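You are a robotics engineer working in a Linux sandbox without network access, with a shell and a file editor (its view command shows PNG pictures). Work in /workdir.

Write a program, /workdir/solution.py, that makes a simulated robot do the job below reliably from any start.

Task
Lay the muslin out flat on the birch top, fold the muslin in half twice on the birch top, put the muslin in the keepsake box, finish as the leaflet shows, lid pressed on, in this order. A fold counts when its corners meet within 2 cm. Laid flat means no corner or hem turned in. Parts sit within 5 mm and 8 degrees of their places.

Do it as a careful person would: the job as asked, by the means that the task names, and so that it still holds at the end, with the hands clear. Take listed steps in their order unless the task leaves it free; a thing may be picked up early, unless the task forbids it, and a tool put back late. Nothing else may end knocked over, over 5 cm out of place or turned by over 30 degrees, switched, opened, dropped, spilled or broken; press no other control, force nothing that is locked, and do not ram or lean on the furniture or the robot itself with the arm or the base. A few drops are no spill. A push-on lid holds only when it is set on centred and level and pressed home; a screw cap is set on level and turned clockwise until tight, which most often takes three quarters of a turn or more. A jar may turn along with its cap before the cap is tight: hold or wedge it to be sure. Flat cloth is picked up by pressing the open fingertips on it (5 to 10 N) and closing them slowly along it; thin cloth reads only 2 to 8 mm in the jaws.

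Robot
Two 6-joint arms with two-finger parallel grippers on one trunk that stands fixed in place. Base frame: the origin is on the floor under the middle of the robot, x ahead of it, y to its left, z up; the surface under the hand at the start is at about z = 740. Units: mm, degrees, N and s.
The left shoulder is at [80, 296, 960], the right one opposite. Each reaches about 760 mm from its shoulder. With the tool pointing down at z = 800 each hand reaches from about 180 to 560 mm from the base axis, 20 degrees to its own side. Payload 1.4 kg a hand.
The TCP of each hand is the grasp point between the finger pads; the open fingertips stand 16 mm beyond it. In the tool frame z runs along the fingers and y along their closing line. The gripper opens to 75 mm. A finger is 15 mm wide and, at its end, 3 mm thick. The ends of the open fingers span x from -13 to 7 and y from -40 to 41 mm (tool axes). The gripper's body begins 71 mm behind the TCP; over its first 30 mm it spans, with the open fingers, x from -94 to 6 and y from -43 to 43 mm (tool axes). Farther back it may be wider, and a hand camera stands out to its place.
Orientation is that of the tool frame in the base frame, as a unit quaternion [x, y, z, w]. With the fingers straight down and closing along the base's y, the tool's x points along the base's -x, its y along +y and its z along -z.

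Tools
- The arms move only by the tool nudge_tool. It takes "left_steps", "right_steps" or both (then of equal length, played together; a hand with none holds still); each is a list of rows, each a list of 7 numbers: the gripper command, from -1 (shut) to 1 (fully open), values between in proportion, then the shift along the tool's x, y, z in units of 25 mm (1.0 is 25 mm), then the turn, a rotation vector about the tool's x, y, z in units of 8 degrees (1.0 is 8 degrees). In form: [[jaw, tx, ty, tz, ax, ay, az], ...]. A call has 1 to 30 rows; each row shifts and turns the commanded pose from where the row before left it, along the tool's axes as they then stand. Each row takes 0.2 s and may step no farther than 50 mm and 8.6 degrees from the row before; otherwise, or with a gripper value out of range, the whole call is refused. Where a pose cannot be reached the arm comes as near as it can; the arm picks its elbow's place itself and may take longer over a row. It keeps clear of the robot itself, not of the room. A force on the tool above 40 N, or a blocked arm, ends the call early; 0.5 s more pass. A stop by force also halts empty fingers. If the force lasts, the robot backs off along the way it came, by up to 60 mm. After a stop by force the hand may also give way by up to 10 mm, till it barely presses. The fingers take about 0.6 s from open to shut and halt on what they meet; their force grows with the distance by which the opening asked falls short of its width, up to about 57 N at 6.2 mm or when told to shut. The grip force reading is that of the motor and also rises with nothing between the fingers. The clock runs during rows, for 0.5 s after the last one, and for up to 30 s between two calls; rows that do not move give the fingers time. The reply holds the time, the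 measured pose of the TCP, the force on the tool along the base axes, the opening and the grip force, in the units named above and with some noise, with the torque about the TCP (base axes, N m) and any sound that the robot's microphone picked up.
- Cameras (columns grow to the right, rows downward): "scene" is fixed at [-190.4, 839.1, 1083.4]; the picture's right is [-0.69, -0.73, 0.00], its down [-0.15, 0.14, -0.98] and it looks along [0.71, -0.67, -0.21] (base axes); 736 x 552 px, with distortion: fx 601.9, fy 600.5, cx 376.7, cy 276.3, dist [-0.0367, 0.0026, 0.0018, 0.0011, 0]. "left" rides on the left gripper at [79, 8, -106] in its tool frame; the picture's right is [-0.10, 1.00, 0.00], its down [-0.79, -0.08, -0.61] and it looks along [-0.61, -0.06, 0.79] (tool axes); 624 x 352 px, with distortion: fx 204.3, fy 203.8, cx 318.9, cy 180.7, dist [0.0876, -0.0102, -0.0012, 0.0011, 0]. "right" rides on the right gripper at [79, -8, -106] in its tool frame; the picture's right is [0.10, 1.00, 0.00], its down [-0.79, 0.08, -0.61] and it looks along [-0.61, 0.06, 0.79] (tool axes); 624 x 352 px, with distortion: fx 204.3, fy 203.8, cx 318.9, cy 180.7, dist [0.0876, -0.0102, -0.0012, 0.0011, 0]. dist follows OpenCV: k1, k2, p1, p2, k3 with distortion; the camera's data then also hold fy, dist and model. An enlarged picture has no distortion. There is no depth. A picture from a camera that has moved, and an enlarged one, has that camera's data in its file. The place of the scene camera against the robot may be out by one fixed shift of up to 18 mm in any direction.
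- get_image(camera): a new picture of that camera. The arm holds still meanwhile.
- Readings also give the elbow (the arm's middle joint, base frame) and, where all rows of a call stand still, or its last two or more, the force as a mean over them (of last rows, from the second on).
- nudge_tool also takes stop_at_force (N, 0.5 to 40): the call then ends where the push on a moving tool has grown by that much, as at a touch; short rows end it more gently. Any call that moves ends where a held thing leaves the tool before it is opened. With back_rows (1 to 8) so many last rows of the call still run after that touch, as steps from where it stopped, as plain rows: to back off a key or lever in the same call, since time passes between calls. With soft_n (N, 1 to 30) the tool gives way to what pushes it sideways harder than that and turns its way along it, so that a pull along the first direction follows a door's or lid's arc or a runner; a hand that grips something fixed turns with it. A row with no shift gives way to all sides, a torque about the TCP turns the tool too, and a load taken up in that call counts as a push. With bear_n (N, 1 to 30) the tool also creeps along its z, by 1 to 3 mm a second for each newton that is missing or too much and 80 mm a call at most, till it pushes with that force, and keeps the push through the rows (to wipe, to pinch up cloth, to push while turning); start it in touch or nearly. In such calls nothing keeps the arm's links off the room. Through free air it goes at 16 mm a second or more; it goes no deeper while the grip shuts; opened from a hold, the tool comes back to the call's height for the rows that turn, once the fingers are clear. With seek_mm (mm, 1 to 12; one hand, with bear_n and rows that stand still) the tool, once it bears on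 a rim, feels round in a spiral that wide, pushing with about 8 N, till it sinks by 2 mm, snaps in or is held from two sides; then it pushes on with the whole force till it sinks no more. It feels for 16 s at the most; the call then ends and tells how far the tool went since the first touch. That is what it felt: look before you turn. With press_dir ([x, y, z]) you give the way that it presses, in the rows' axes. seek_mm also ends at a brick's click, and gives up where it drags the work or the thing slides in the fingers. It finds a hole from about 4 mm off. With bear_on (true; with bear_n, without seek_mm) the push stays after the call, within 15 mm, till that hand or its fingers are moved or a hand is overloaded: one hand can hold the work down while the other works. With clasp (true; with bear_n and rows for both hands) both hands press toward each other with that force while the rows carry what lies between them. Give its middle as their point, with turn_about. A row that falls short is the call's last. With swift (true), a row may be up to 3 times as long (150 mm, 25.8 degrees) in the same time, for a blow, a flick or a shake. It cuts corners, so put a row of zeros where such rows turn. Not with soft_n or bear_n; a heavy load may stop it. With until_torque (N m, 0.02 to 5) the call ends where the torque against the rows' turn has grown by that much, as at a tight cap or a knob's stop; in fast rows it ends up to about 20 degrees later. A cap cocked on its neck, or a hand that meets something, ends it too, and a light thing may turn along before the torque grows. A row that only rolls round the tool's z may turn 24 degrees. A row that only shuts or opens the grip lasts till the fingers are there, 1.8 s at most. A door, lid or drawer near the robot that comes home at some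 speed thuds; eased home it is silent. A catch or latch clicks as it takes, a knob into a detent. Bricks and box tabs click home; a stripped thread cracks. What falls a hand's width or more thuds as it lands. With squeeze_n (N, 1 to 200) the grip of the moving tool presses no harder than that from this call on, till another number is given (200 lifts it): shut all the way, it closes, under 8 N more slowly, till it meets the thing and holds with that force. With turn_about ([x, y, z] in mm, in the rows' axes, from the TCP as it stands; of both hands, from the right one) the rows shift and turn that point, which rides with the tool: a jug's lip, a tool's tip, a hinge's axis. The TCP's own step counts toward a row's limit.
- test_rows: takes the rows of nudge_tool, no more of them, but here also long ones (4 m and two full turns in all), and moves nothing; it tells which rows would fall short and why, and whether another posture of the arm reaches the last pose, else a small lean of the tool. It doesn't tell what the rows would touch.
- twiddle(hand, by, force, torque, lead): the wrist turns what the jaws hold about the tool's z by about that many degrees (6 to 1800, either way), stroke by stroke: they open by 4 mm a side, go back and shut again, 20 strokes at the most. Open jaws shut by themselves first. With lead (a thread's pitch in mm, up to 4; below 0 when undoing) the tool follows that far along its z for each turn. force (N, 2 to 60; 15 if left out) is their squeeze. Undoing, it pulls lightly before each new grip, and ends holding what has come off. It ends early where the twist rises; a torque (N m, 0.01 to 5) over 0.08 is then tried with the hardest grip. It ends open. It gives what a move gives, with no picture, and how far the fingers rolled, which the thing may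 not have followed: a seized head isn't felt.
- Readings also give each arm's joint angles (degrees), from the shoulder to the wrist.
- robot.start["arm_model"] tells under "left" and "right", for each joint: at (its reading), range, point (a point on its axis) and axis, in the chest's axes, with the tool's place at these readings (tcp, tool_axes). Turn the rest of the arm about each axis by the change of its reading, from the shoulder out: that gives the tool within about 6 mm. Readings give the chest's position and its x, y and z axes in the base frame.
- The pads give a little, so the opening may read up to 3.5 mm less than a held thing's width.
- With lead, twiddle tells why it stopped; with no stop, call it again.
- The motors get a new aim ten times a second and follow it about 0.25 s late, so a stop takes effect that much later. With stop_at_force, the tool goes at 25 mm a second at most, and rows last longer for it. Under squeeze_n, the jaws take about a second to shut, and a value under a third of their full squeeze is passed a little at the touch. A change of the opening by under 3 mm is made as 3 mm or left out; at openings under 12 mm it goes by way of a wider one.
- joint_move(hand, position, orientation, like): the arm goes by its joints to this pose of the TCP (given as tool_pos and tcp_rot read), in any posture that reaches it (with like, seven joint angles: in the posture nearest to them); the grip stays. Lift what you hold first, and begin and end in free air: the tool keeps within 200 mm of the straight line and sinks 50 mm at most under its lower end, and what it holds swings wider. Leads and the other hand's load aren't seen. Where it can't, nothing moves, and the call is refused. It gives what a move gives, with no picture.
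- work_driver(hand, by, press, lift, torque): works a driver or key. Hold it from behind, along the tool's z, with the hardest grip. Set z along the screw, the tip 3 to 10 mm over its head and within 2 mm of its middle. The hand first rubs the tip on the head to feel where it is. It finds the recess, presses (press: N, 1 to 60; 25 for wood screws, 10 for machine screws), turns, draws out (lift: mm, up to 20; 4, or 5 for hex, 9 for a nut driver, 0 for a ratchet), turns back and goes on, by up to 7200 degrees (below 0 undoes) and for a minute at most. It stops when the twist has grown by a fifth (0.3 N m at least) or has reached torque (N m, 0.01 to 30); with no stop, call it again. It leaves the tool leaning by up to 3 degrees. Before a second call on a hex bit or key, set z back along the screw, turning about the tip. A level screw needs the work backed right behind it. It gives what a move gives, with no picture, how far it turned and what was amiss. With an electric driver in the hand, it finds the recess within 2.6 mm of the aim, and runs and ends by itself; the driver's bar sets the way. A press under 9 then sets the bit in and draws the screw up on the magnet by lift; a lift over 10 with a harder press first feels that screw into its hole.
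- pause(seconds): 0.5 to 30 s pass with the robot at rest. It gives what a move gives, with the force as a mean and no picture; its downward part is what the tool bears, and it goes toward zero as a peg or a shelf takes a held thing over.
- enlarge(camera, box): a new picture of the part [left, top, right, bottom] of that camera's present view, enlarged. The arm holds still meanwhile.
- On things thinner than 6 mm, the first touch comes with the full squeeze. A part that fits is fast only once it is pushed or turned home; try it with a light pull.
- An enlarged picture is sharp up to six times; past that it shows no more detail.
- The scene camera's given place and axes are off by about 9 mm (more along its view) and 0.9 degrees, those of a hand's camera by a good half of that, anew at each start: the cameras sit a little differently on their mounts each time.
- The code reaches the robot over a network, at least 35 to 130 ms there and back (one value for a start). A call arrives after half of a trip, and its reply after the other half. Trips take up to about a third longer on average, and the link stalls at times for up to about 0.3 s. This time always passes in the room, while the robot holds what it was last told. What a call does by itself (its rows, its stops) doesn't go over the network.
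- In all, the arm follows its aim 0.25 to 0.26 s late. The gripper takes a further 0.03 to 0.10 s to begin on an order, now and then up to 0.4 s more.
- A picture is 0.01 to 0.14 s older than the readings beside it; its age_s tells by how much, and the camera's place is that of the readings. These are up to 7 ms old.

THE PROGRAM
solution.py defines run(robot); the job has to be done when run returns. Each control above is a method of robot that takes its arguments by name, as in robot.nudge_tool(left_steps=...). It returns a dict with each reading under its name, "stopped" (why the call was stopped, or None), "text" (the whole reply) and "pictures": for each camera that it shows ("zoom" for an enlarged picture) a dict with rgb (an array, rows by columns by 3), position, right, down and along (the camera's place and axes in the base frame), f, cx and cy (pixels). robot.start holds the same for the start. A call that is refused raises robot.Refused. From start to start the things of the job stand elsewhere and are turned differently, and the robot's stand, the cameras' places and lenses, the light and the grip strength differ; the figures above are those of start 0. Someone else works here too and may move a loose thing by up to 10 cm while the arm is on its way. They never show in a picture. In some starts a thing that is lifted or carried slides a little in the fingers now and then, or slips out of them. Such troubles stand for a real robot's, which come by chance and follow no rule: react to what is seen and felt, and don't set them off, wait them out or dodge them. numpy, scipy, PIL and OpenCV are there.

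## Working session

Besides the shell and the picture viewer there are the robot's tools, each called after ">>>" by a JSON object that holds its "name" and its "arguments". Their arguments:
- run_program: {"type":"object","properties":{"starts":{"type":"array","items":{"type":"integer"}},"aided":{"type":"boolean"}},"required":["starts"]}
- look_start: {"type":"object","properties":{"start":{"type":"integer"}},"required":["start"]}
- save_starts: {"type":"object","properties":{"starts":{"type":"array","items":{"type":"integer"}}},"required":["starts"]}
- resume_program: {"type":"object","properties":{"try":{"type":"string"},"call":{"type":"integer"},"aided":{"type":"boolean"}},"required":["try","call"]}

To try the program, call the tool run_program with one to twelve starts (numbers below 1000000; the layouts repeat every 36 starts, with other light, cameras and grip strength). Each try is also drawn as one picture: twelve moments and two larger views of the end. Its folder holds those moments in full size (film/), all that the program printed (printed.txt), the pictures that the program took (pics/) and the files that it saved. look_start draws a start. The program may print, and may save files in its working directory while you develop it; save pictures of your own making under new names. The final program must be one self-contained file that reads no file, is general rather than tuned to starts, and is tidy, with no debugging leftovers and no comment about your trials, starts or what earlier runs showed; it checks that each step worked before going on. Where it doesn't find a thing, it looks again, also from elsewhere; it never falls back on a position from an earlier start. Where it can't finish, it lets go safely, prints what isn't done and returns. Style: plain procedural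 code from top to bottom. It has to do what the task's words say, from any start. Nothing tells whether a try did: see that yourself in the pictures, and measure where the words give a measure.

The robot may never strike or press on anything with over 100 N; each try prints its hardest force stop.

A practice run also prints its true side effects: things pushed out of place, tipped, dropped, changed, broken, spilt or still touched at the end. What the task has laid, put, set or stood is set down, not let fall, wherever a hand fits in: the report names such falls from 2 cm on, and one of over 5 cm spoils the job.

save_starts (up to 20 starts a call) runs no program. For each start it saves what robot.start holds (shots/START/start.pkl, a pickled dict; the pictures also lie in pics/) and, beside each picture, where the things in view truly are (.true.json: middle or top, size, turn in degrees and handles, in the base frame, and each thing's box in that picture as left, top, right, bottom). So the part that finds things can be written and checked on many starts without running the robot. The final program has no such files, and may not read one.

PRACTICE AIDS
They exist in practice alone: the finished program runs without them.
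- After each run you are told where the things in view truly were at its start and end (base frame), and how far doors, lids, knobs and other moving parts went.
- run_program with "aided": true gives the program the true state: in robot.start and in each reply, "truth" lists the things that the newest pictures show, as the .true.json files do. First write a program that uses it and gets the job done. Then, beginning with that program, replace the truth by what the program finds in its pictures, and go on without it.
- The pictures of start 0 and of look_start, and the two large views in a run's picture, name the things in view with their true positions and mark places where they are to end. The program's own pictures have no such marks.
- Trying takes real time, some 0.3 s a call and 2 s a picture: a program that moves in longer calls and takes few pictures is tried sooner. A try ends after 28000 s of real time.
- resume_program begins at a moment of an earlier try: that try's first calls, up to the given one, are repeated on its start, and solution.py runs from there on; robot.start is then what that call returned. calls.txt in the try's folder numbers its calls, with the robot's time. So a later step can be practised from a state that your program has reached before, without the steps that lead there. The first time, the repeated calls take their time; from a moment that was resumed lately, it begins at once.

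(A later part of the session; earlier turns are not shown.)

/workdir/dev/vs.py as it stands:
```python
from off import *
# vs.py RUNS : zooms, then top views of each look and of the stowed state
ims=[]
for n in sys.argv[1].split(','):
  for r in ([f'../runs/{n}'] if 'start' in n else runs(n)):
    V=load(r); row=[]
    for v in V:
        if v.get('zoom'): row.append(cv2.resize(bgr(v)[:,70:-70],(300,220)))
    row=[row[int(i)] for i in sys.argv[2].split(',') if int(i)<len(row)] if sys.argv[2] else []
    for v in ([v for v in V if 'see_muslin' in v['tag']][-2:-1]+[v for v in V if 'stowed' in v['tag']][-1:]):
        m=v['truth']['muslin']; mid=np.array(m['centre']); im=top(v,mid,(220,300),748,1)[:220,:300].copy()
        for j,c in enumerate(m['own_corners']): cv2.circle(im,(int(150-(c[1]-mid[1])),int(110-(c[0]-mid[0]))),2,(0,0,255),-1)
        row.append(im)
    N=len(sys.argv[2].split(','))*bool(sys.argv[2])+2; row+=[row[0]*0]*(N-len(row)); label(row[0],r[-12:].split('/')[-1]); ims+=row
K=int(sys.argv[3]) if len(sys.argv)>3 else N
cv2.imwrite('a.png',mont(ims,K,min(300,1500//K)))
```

```bash
cd /workdir && for r in runs/11[1-3]_*; do echo == $r; grep -E "variant|pinch|half|down|  at |MEET|hung|in muslin|look|!!|Error" $r/out.txt | grep -v MARK | cut -c1-170; done; cd dev; python3 vs.py 111,112,113 0,1,2,3
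```

```text
== runs/111_start1
[253 t315] variant (46, 17, 3, 0.47)
[256 t316] look 8 muslin (434,229,1) (437,-42,1) (430,-46,3) (429,230,1) 0.5 754.0 {}
[256 t316] MEET start [271. 275.   5.   8. 272. 276.]
[264 t336]   pinch True [(2.7, 55.0), (75.0, 0.0)] (array([359., 216., 756.]), 2, 3)
[266 t336] pinched muslin (425,240,17) (434,-31,1) (429,-35,3) (412,239,11) 0.46 760.0 {}
[267 t339] hung muslin (458,218,282) (466,193,24) (465,190,19) (439,222,281) 0.06 1023.0 {}
[270 t343] half muslin (446,42,103) (445,142,17) (443,155,4) (427,44,106) 0.3 852.0 {}
[273 t345] half muslin (444,83,88) (445,142,17) (443,155,4) (427,84,94) 0.29 842.0 {}
[276 t348] down muslin (439,158,19) (444,141,19) (443,155,7) (423,160,16) 0.25 768.0 {}
[278 t348]    at [370.9 135.5 752.7] [371.9 135.5 740. ]
[283 t354] look 9 muslin (443,158,4) (450,143,15) (444,155,3) (431,162,2) 0.26 763.0 {}
[283 t354] MEET twice [20.  3. 13. 18. 30. 15.]
[291 t372]   pinch True [(3.3, 55.6), (75.0, 0.0)] (array([394., 137., 756.]), 8, 3)
[298 t385] in muslin (409,480,5) (412,450,16) (409,461,5) (403,477,4) 0.2 772.0 {}
[298 t385] MEET stowed [32. 19.  7. 16. 31. 17.]
== runs/112_start35
[307 t359] variant (46, 19, 1, 0.5)
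[310 t360] look 9 muslin (435,218,4) (409,-56,1) (415,-57,4) (438,218,5) 0.49 765.0 {}
[310 t360] MEET start [275. 276.   3.   7. 276. 276.]
[318 t381]   pinch True [(2.8, 6.2), (74.8, 0.1)] (array([372., 206., 756.]), -4, 1)
[320 t381] pinched muslin (408,224,6) (412,-46,1) (417,-46,4) (410,216,23) 0.46 764.0 {}
[321 t384] hung muslin (412,228,274) (458,199,22) (478,158,43) (424,217,289) 0.09 1029.0 {}
[324 t387] half muslin (415,47,103) (431,153,16) (486,120,1) (425,33,113) 0.32 857.0 {}
[327 t389] half muslin (412,86,93) (431,153,16) (486,120,1) (427,71,103) 0.3 847.0 {}
[331 t393] down muslin (418,149,13) (436,154,6) (486,120,1) (433,139,28) 0.28 774.0 {}
[333 t393]    at [390.5 122.9 752.8] [390.5 123.5 740. ]
[338 t399] look 10 muslin (438,150,3) (437,154,1) (486,120,1) (439,145,17) 0.28 774.0 {}
[338 t399] MEET twice [ 5. 57. 15. 60. 18. 56.]
[346 t424]   pinch True [(3.2, 11.5), (74.8, 0.1)] (array([422., 127., 756.]), -7, 3)
[353 t437] in muslin (380,481,5) (358,452,5) (439,291,31) (369,488,22) 0.28 813.0 {}
[353 t437] MEET stowed [ 36. 201.  21. 182.  41. 209.]
== runs/113_start3
[234 t282] variant (50, 19, 3, 0.47)
[237 t283] look 7 muslin (432,221,1) (426,-53,1) (429,-53,10) (433,212,10) 0.49 759.0 {}
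[237 t283] MEET start [274. 274.  13.   9. 265. 265.]
[245 t299]   pinch True [(2.6, 56.2), (74.9, 0.2)] (array([364., 203., 756.]), 0, 3)
[247 t299] pinched muslin (418,230,1) (425,-44,1) (429,-43,10) (423,224,15) 0.47 761.0 {}
[248 t302] hung muslin (412,234,281) (433,177,19) (457,208,28) (428,227,290) 0.09 1032.0 {}
[251 t306] half muslin (420,54,103) (424,147,12) (464,122,1) (427,49,108) 0.31 859.0 {}
[254 t308] half muslin (425,93,85) (424,147,12) (464,122,1) (432,87,91) 0.29 844.0 {}
[256 t310] down muslin (424,149,8) (427,148,7) (466,121,2) (428,144,23) 0.27 774.0 {}
[258 t310]    at [370.4 120.2 752.8] [371.9 121.5 740. ]
[263 t316] look 8 muslin (432,151,1) (429,148,1) (467,121,2) (434,148,9) 0.27 774.0 {}
[263 t316] MEET twice [ 4. 46.  9. 47.  9. 43.]
[271 t337]   pinch True [(4.0, 16.4), (74.9, 0.1)] (array([400., 128., 756.]), 5, 3)
[278 t350] in muslin (404,463,12) (394,456,12) (417,465,5) (397,470,6) 0.24 779.0 {}
[278 t350] MEET stowed [12. 15. 12. 26. 16. 21.]
```

View /workdir/dev/a.png

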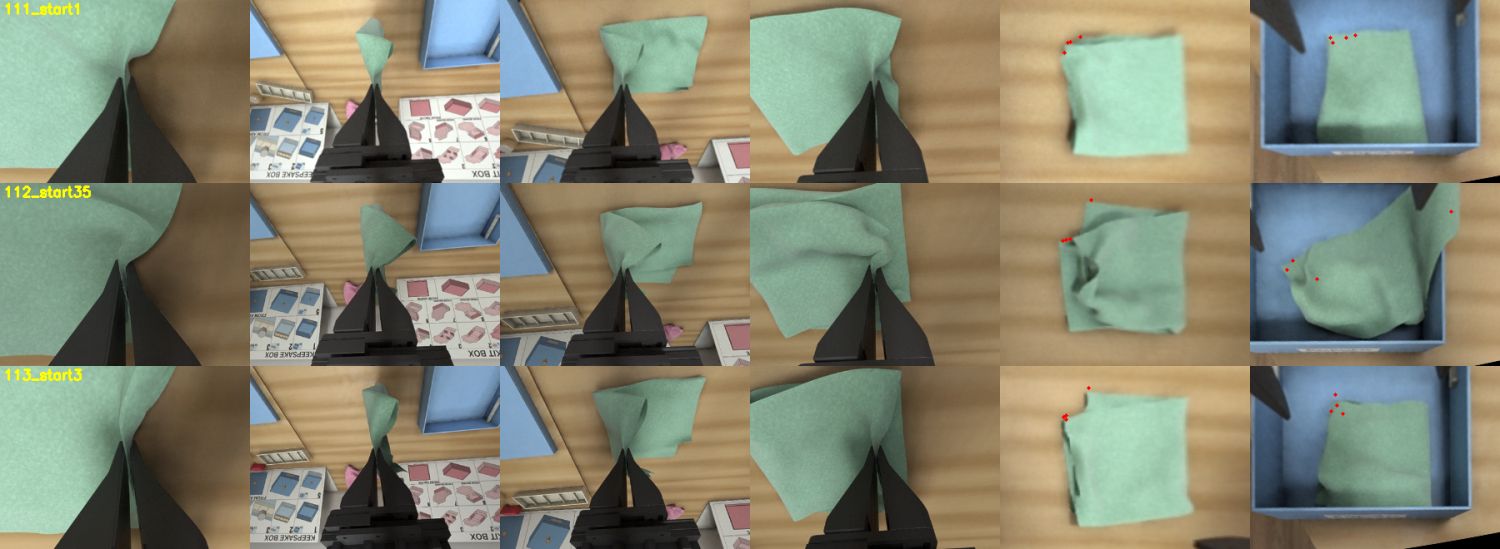

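```bash
cd /workdir; wc -l src/*.py; ls dev | tr '\n' ' '
```

```text
  283 src/p1_arm.py
  285 src/p2_see.py
  490 src/p3_cloth.py
  383 src/p4_parts.py
  102 src/p5_job.py
 1543 total
a.png b.png b.sh ba.py ba0.pkl ba2.py ba22.pkl ba26.pkl ba29.pkl c1.py c2.py c3.py c4.py c5.py c6.py c7.py cals.py chk.py dbg.py design.py e1.py e10.py e11.py e12.py e13.py e14.py e15.py e16.py e17.py e18.py e19.py e2.py e20.py e21.py e22.py e23.py e24.py e25.py e26.py e27.py e28.py e29.py e3.py e30.py e31.py e32.py e33.py e4.py e40.py e41.py e42.py e5.py e50.py e51.py e52.py e53.py e54.py e55.py e56.py e57.py e58.py e59.py e6.py e7.py e8.py e9.py fit0.pkl fit0.py fit22.pkl fit26.pkl fit29.pkl kin.py lib0.py lib1.py m_left.png m_right.png m_scene.png mk.sh mkcal.py mont.py off.py p3_old.py p3_v3.py p3_v4.py p3_v5.py p3_v6.py p3_v7.py q res.py rs.sh sol.py st1.py st2.py st3.py t1.py t10.py t11.py t12.py t13.py t14.py t15.py t16.py t17.py t18.py t19.py t2.py t3.py t30.py t31.py t4.py t40.py t41.py t42.py t43.py t44.py t45.py t46.py t47.py t48.py t49.py t5.py t50.py t51.py t6.py t7.py t8.py t9.py tab.py tips.npy v.py vall.py vl2.py vl3.py vlook.py vm.py vp.py vs.py vz.py vz2.py x0.py x1.py x1old.py x2.py x3.py x4.py x9.py zooms26.pkl 
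```

```bash
cd /workdir; cat src/p1_arm.py
```

```text
"""Lay out and fold the muslin, pack the keepsake box as the leaflet shows, and press its lid on.

Lengths are in mm and angles in degrees, in the base frame. A pose is (position, rotation matrix).
"""
import cv2
import numpy as np
from scipy.ndimage import map_coordinates
from scipy.spatial.transform import Rotation

HANDS = ('left', 'right')
SIDE = {'left': 1, 'right': -1}
X, Y, Z = np.eye(3)
TABLE = 740.
FINGERTIP = 16.
JOINT_RANGE = np.array([[-140, 140], [-88, 118], [16, 175], [-88, 88], [-88, 88], [-118, 118.]])
HAND_HULL = np.array([[79, 0, -106], [-94, -43, -71], [-94, 43, -71], [6, -43, -71], [6, 43, -71.]])
TRUNK_FRONT, TRUNK_TOP = 190., 895.

STATE = {}                                          # the robot and its newest readings
AIM = {}                                            # each hand's commanded pose, as the motors read
JAW = {}                                            # each hand's commanded opening
ERROR = {hand: np.zeros(15) for hand in HANDS}      # joint offsets, camera shift and turn, shoulder shift
THINGS = {}                                         # the pose in which each thing was last seen


# ---------------------------------------------------------------- geometry

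def turn(vector):
    return cv2.Rodrigues(np.radians(np.asarray(vector, float)))[0]


def turn_vector(rotation):
    return Rotation.from_matrix(rotation).as_rotvec(degrees=True)


def unit(vector):
    return vector / np.linalg.norm(vector)


def distance(a, b):
    return np.linalg.norm(np.asarray(a)[..., :2] - np.asarray(b)[..., :2], axis=-1)


def bearing(vector):
    return np.degrees(np.arctan2(vector[1], vector[0]))


def heading(yaw):
    return turn(yaw * Z)[:, 0]


def wrap(angle, period=360):
    return (angle + period / 2) % period - period / 2


def at_height(point, z):
    return np.array([point[0], point[1], z], float)


def placed(points, pose):
    return np.asarray(points) @ pose[1].T + pose[0]


def downward(yaw=0., pitch=0., roll=0.):
    """A tool that points down, faces along yaw, and has its fingertips swung forward by pitch."""
    return turn(yaw * Z) @ turn(-pitch * Y) @ turn(roll * X) @ np.diag([-1., 1., -1.])


# ---------------------------------------------------------------- kinematics

def shoulder(hand):
    return np.array([60., 300. * SIDE[hand], 960.])


def azimuth(hand, point):
    return bearing(np.asarray(point)[:2] - shoulder(hand)[:2])


def tool_pose(hand, q):
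    rotation = turn(q[0] * Z)
    position = shoulder(hand) + rotation @ [20, 0, 0]
    for angle, link in zip(q[1:4], ([0, 0, 264.2], [-59.8, 0, 245], [0, 0, 73.8])):
        rotation = rotation @ turn(angle * Y)
        position = position + rotation @ link
    rotation = rotation @ turn(q[4] * X) @ turn(q[5] * Z)
    return position + rotation @ [44.1, 0, 166.6], rotation


def joints(hand, pose):
    """The joint angles for a pose; beyond the arm's length, those of the stretched arm."""
    position, rotation = pose
    wrist = position - rotation @ [44.1, 0, 166.6] - shoulder(hand)
    swing = bearing(wrist)
    local = turn(-swing * Z) @ rotation
    side = np.degrees(np.arcsin(-local[1, 2]))
    pitch = np.degrees(np.arctan2(local[0, 2], local[2, 2])) % 360
    roll = bearing((turn(-side * X) @ turn(-pitch * Y) @ local)[:, 0])
    out = np.hypot(*wrist[:2]) - 20 - 73.8 * np.sin(np.radians(pitch))
    up = wrist[2] - 73.8 * np.cos(np.radians(pitch))
    bend = np.arccos(np.clip((out ** 2 + up ** 2 - 264.2 ** 2 - 252.2 ** 2) / (2 * 264.2 * 252.2), -1, 1))
    upper = np.degrees(np.arctan2(out, up) - np.arctan2(252.2 * np.sin(bend), 264.2 + 252.2 * np.cos(bend)))
    elbow = np.degrees(bend) + 13.72
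    return np.array([swing, upper, elbow, pitch - upper - elbow, side, roll])


def slack(q, error):
    """How far the joints truly stand from their readings: fixed offsets and the elbow's sag."""
    return error[:6] + [0, 0, .55 * np.sin(np.radians(q[1] + q[2] - 14)), 0, 0, 0]


def true_pose(hand, q, error=None):
    error = ERROR[hand] if error is None else error
    position, rotation = tool_pose(hand, q + slack(q, error))
    return position + error[12:], rotation


def read_joints(hand, pose):
    q = joints(hand, (pose[0] - ERROR[hand][12:], pose[1]))
    return q - slack(q, ERROR[hand])


def reachable(hand, pose, margin=3.):
    q, hull = read_joints(hand, pose), placed(HAND_HULL, pose)
    return bool(np.all(q > JOINT_RANGE[:, 0] + margin) and np.all(q < JOINT_RANGE[:, 1] - margin) and q[2] > 35
                and np.all((hull[:, 0] > TRUNK_FRONT + margin) | (hull[:, 2] > TRUNK_TOP)))


def leaning(hand, position, rotation):
    """That pose, leant as little as the arm needs to reach it, and drawn toward its resting pose if that is not enough."""
    for part in np.arange(0, 1, .05):
        point, axes = between((np.asarray(position, float), rotation), rest_pose(hand), part)
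        for lean in sorted(range(-24, 70, 2), key=abs):
            pose = point, turn(lean * heading(azimuth(hand, point) - 90)) @ axes
            if reachable(hand, pose):
                return pose
    return rest_pose(hand)


def pitched(hand, ends, yaw, least=0):
    """The pose with the fingers' ends at that point, closing level, and pitched as little as the arm needs."""
    for pitch in range(least, 50, 2):
        rotation = downward(yaw, pitch)
        pose = ends - rotation @ [0, 0, FINGERTIP], rotation
        if reachable(hand, pose, 5) and reachable(hand, (pose[0] + 25 * Z, rotation), 2):
            return pose
    return None


def raised(hand, pose, height):
    return leaning(hand, pose[0] + height * Z, pose[1])


# ---------------------------------------------------------------- motion

def reading(hand):
    reply = STATE['reply']
    return np.array(reply[hand + '_tool_pos'], float), Rotation.from_quat(reply[hand + '_tcp_rot']).as_matrix()


def where(hand):
    return true_pose(hand, joints(hand, reading(hand)))


def aimed(hand):
    return true_pose(hand, joints(hand, AIM[hand]))


def opening(hand):
    return STATE['reply'][hand + '_gripper_width']


def step_count(a, b, step, spin=None):
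    angle = np.linalg.norm(turn_vector(a[1].T @ b[1]))
    return max(1, int(np.ceil(max(np.linalg.norm(b[0] - a[0]) / step, angle / (spin or min(7.5, step / 4 + 2))))))


def between(a, b, part):
    return a[0] + (b[0] - a[0]) * part, a[1] @ turn(turn_vector(a[1].T @ b[1]) * part)


def route(hand, a, b, step=40., count=None):
    """Poses along the straight line from a to b; by way of the joints where that is out of reach."""
    count = count or step_count(a, b, step)
    path = [between(a, b, (i + 1) / count) for i in range(count)]
    if all(reachable(hand, pose, .5) for pose in path[:-1]):
        return path
    first, last = read_joints(hand, a), read_joints(hand, b)
    while True:
        path = [true_pose(hand, first + (last - first) * (i + 1) / count) for i in range(count)]
        if all(step_count(u, v, step) == 1 for u, v in zip([a] + path, path)):
            return path
        count += 1


def rows_for(paths, jaw):
    """The rows that take the hands along their paths; long steps are split, and AIM and JAW follow."""
    rows = {hand: [] for hand in paths}
    JAW.update({} if jaw is None else dict.fromkeys(paths, float(jaw)))
    for i in range(max(len(path) for path in paths.values())):
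        legs = {hand: (AIM[hand], tool_pose(hand, read_joints(hand, path[min(i, len(path) - 1)])))
                for hand, path in paths.items()}
        count = max(step_count(*leg, 48, 8.3) for leg in legs.values())
        for hand, leg in legs.items():
            for part in np.arange(1, count + 1) / count:
                (position, rotation), AIM[hand] = AIM[hand], between(*leg, part)
                step = np.r_[rotation.T @ (AIM[hand][0] - position) / 25, turn_vector(rotation.T @ AIM[hand][1]) / 8]
                rows[hand].append([JAW[hand] / 37.5 - 1] + np.round(step, 6).tolist())
    return rows


def send(rows, **options):
    """Has the hands run their rows, and listens for the lid. False if they were stopped on the way."""
    reply = STATE['reply'] = STATE['robot'].nudge_tool(**{hand + '_steps': rows[hand] for hand in rows}, **options)
    STATE['snapped'] = 'pop' not in reply['text'] and ('snap' in reply['text'] or STATE.get('snapped'))
    if not reply['stopped'] and 'as far as' not in reply['text']:
        return True
    for hand in rows:
        AIM[hand] = reading(hand)
        if not reply['stopped']:
            renew_aim(hand)
    return False


def play(paths, jaw=None, rest=0, **options):
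    """Runs the hands along paths of true poses. False if they were stopped on the way."""
    rows = rows_for({hand: path + path[-1:] * rest for hand, path in paths.items()}, jaw)
    return all(send({hand: rows[hand][first:first + 30] for hand in rows}, **options)
               for first in range(0, max(map(len, rows.values())), 30))


def renew_aim(hand):
    """Gives the robot the hand's aim outright, after rows that it could not follow to their end."""
    try:
        STATE['reply'] = STATE['robot'].joint_move(hand=hand, position=AIM[hand][0].tolist(),
                                                   orientation=Rotation.from_matrix(AIM[hand][1]).as_quat().tolist())
    except STATE['robot'].Refused:
        pass


def move(hand, *poses, step=40., jaw=None, rest=0, **options):
    path = [aimed(hand)]
    for pose in poses:
        path += route(hand, path[-1], pose, step)
    return play({hand: path[1:]}, jaw, rest, **options)


def shift(hand, offset, **options):
    position, rotation = aimed(hand)
    return move(hand, leaning(hand, position + offset, rotation), **options)


def move_both(poses, step=40., jaw=None, rest=0, count=None, **options):
    count = count or max(step_count(aimed(hand), pose, step) for hand, pose in poses.items())
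    paths = {hand: route(hand, aimed(hand), pose, step, count) for hand, pose in poses.items()}
    return play(paths, jaw, rest, **options)


def corrected(hand, pose, gain=.85):
    """The hand's aim, moved on by what the hand still lacks of that pose."""
    (position, rotation), aim = where(hand), aimed(hand)
    return aim[0] + gain * (pose[0] - position), turn(gain * turn_vector(pose[1] @ rotation.T)) @ aim[1]


def home_in(poses, tolerance=2.5, rounds=3):
    for _ in range(rounds):
        off = {hand: pose for hand, pose in poses.items() if np.linalg.norm(pose[0] - where(hand)[0]) > tolerance}
        if not off:
            return
        move_both({hand: corrected(hand, pose) for hand, pose in off.items()}, step=15)


def grip(hands, width):
    """Sets the fingers to that opening, with the arms at rest."""
    JAW.update(dict.fromkeys(hands, float(width)))
    send({hand: [[width / 37.5 - 1, 0, 0, 0, 0, 0, 0]] for hand in hands})


def rest_pose(hand):
    return np.array([280., 300. * SIDE[hand], 980.]), downward()


def park(hand, **options):
    move(hand, leaning(hand, *rest_pose(hand)), **options)
```

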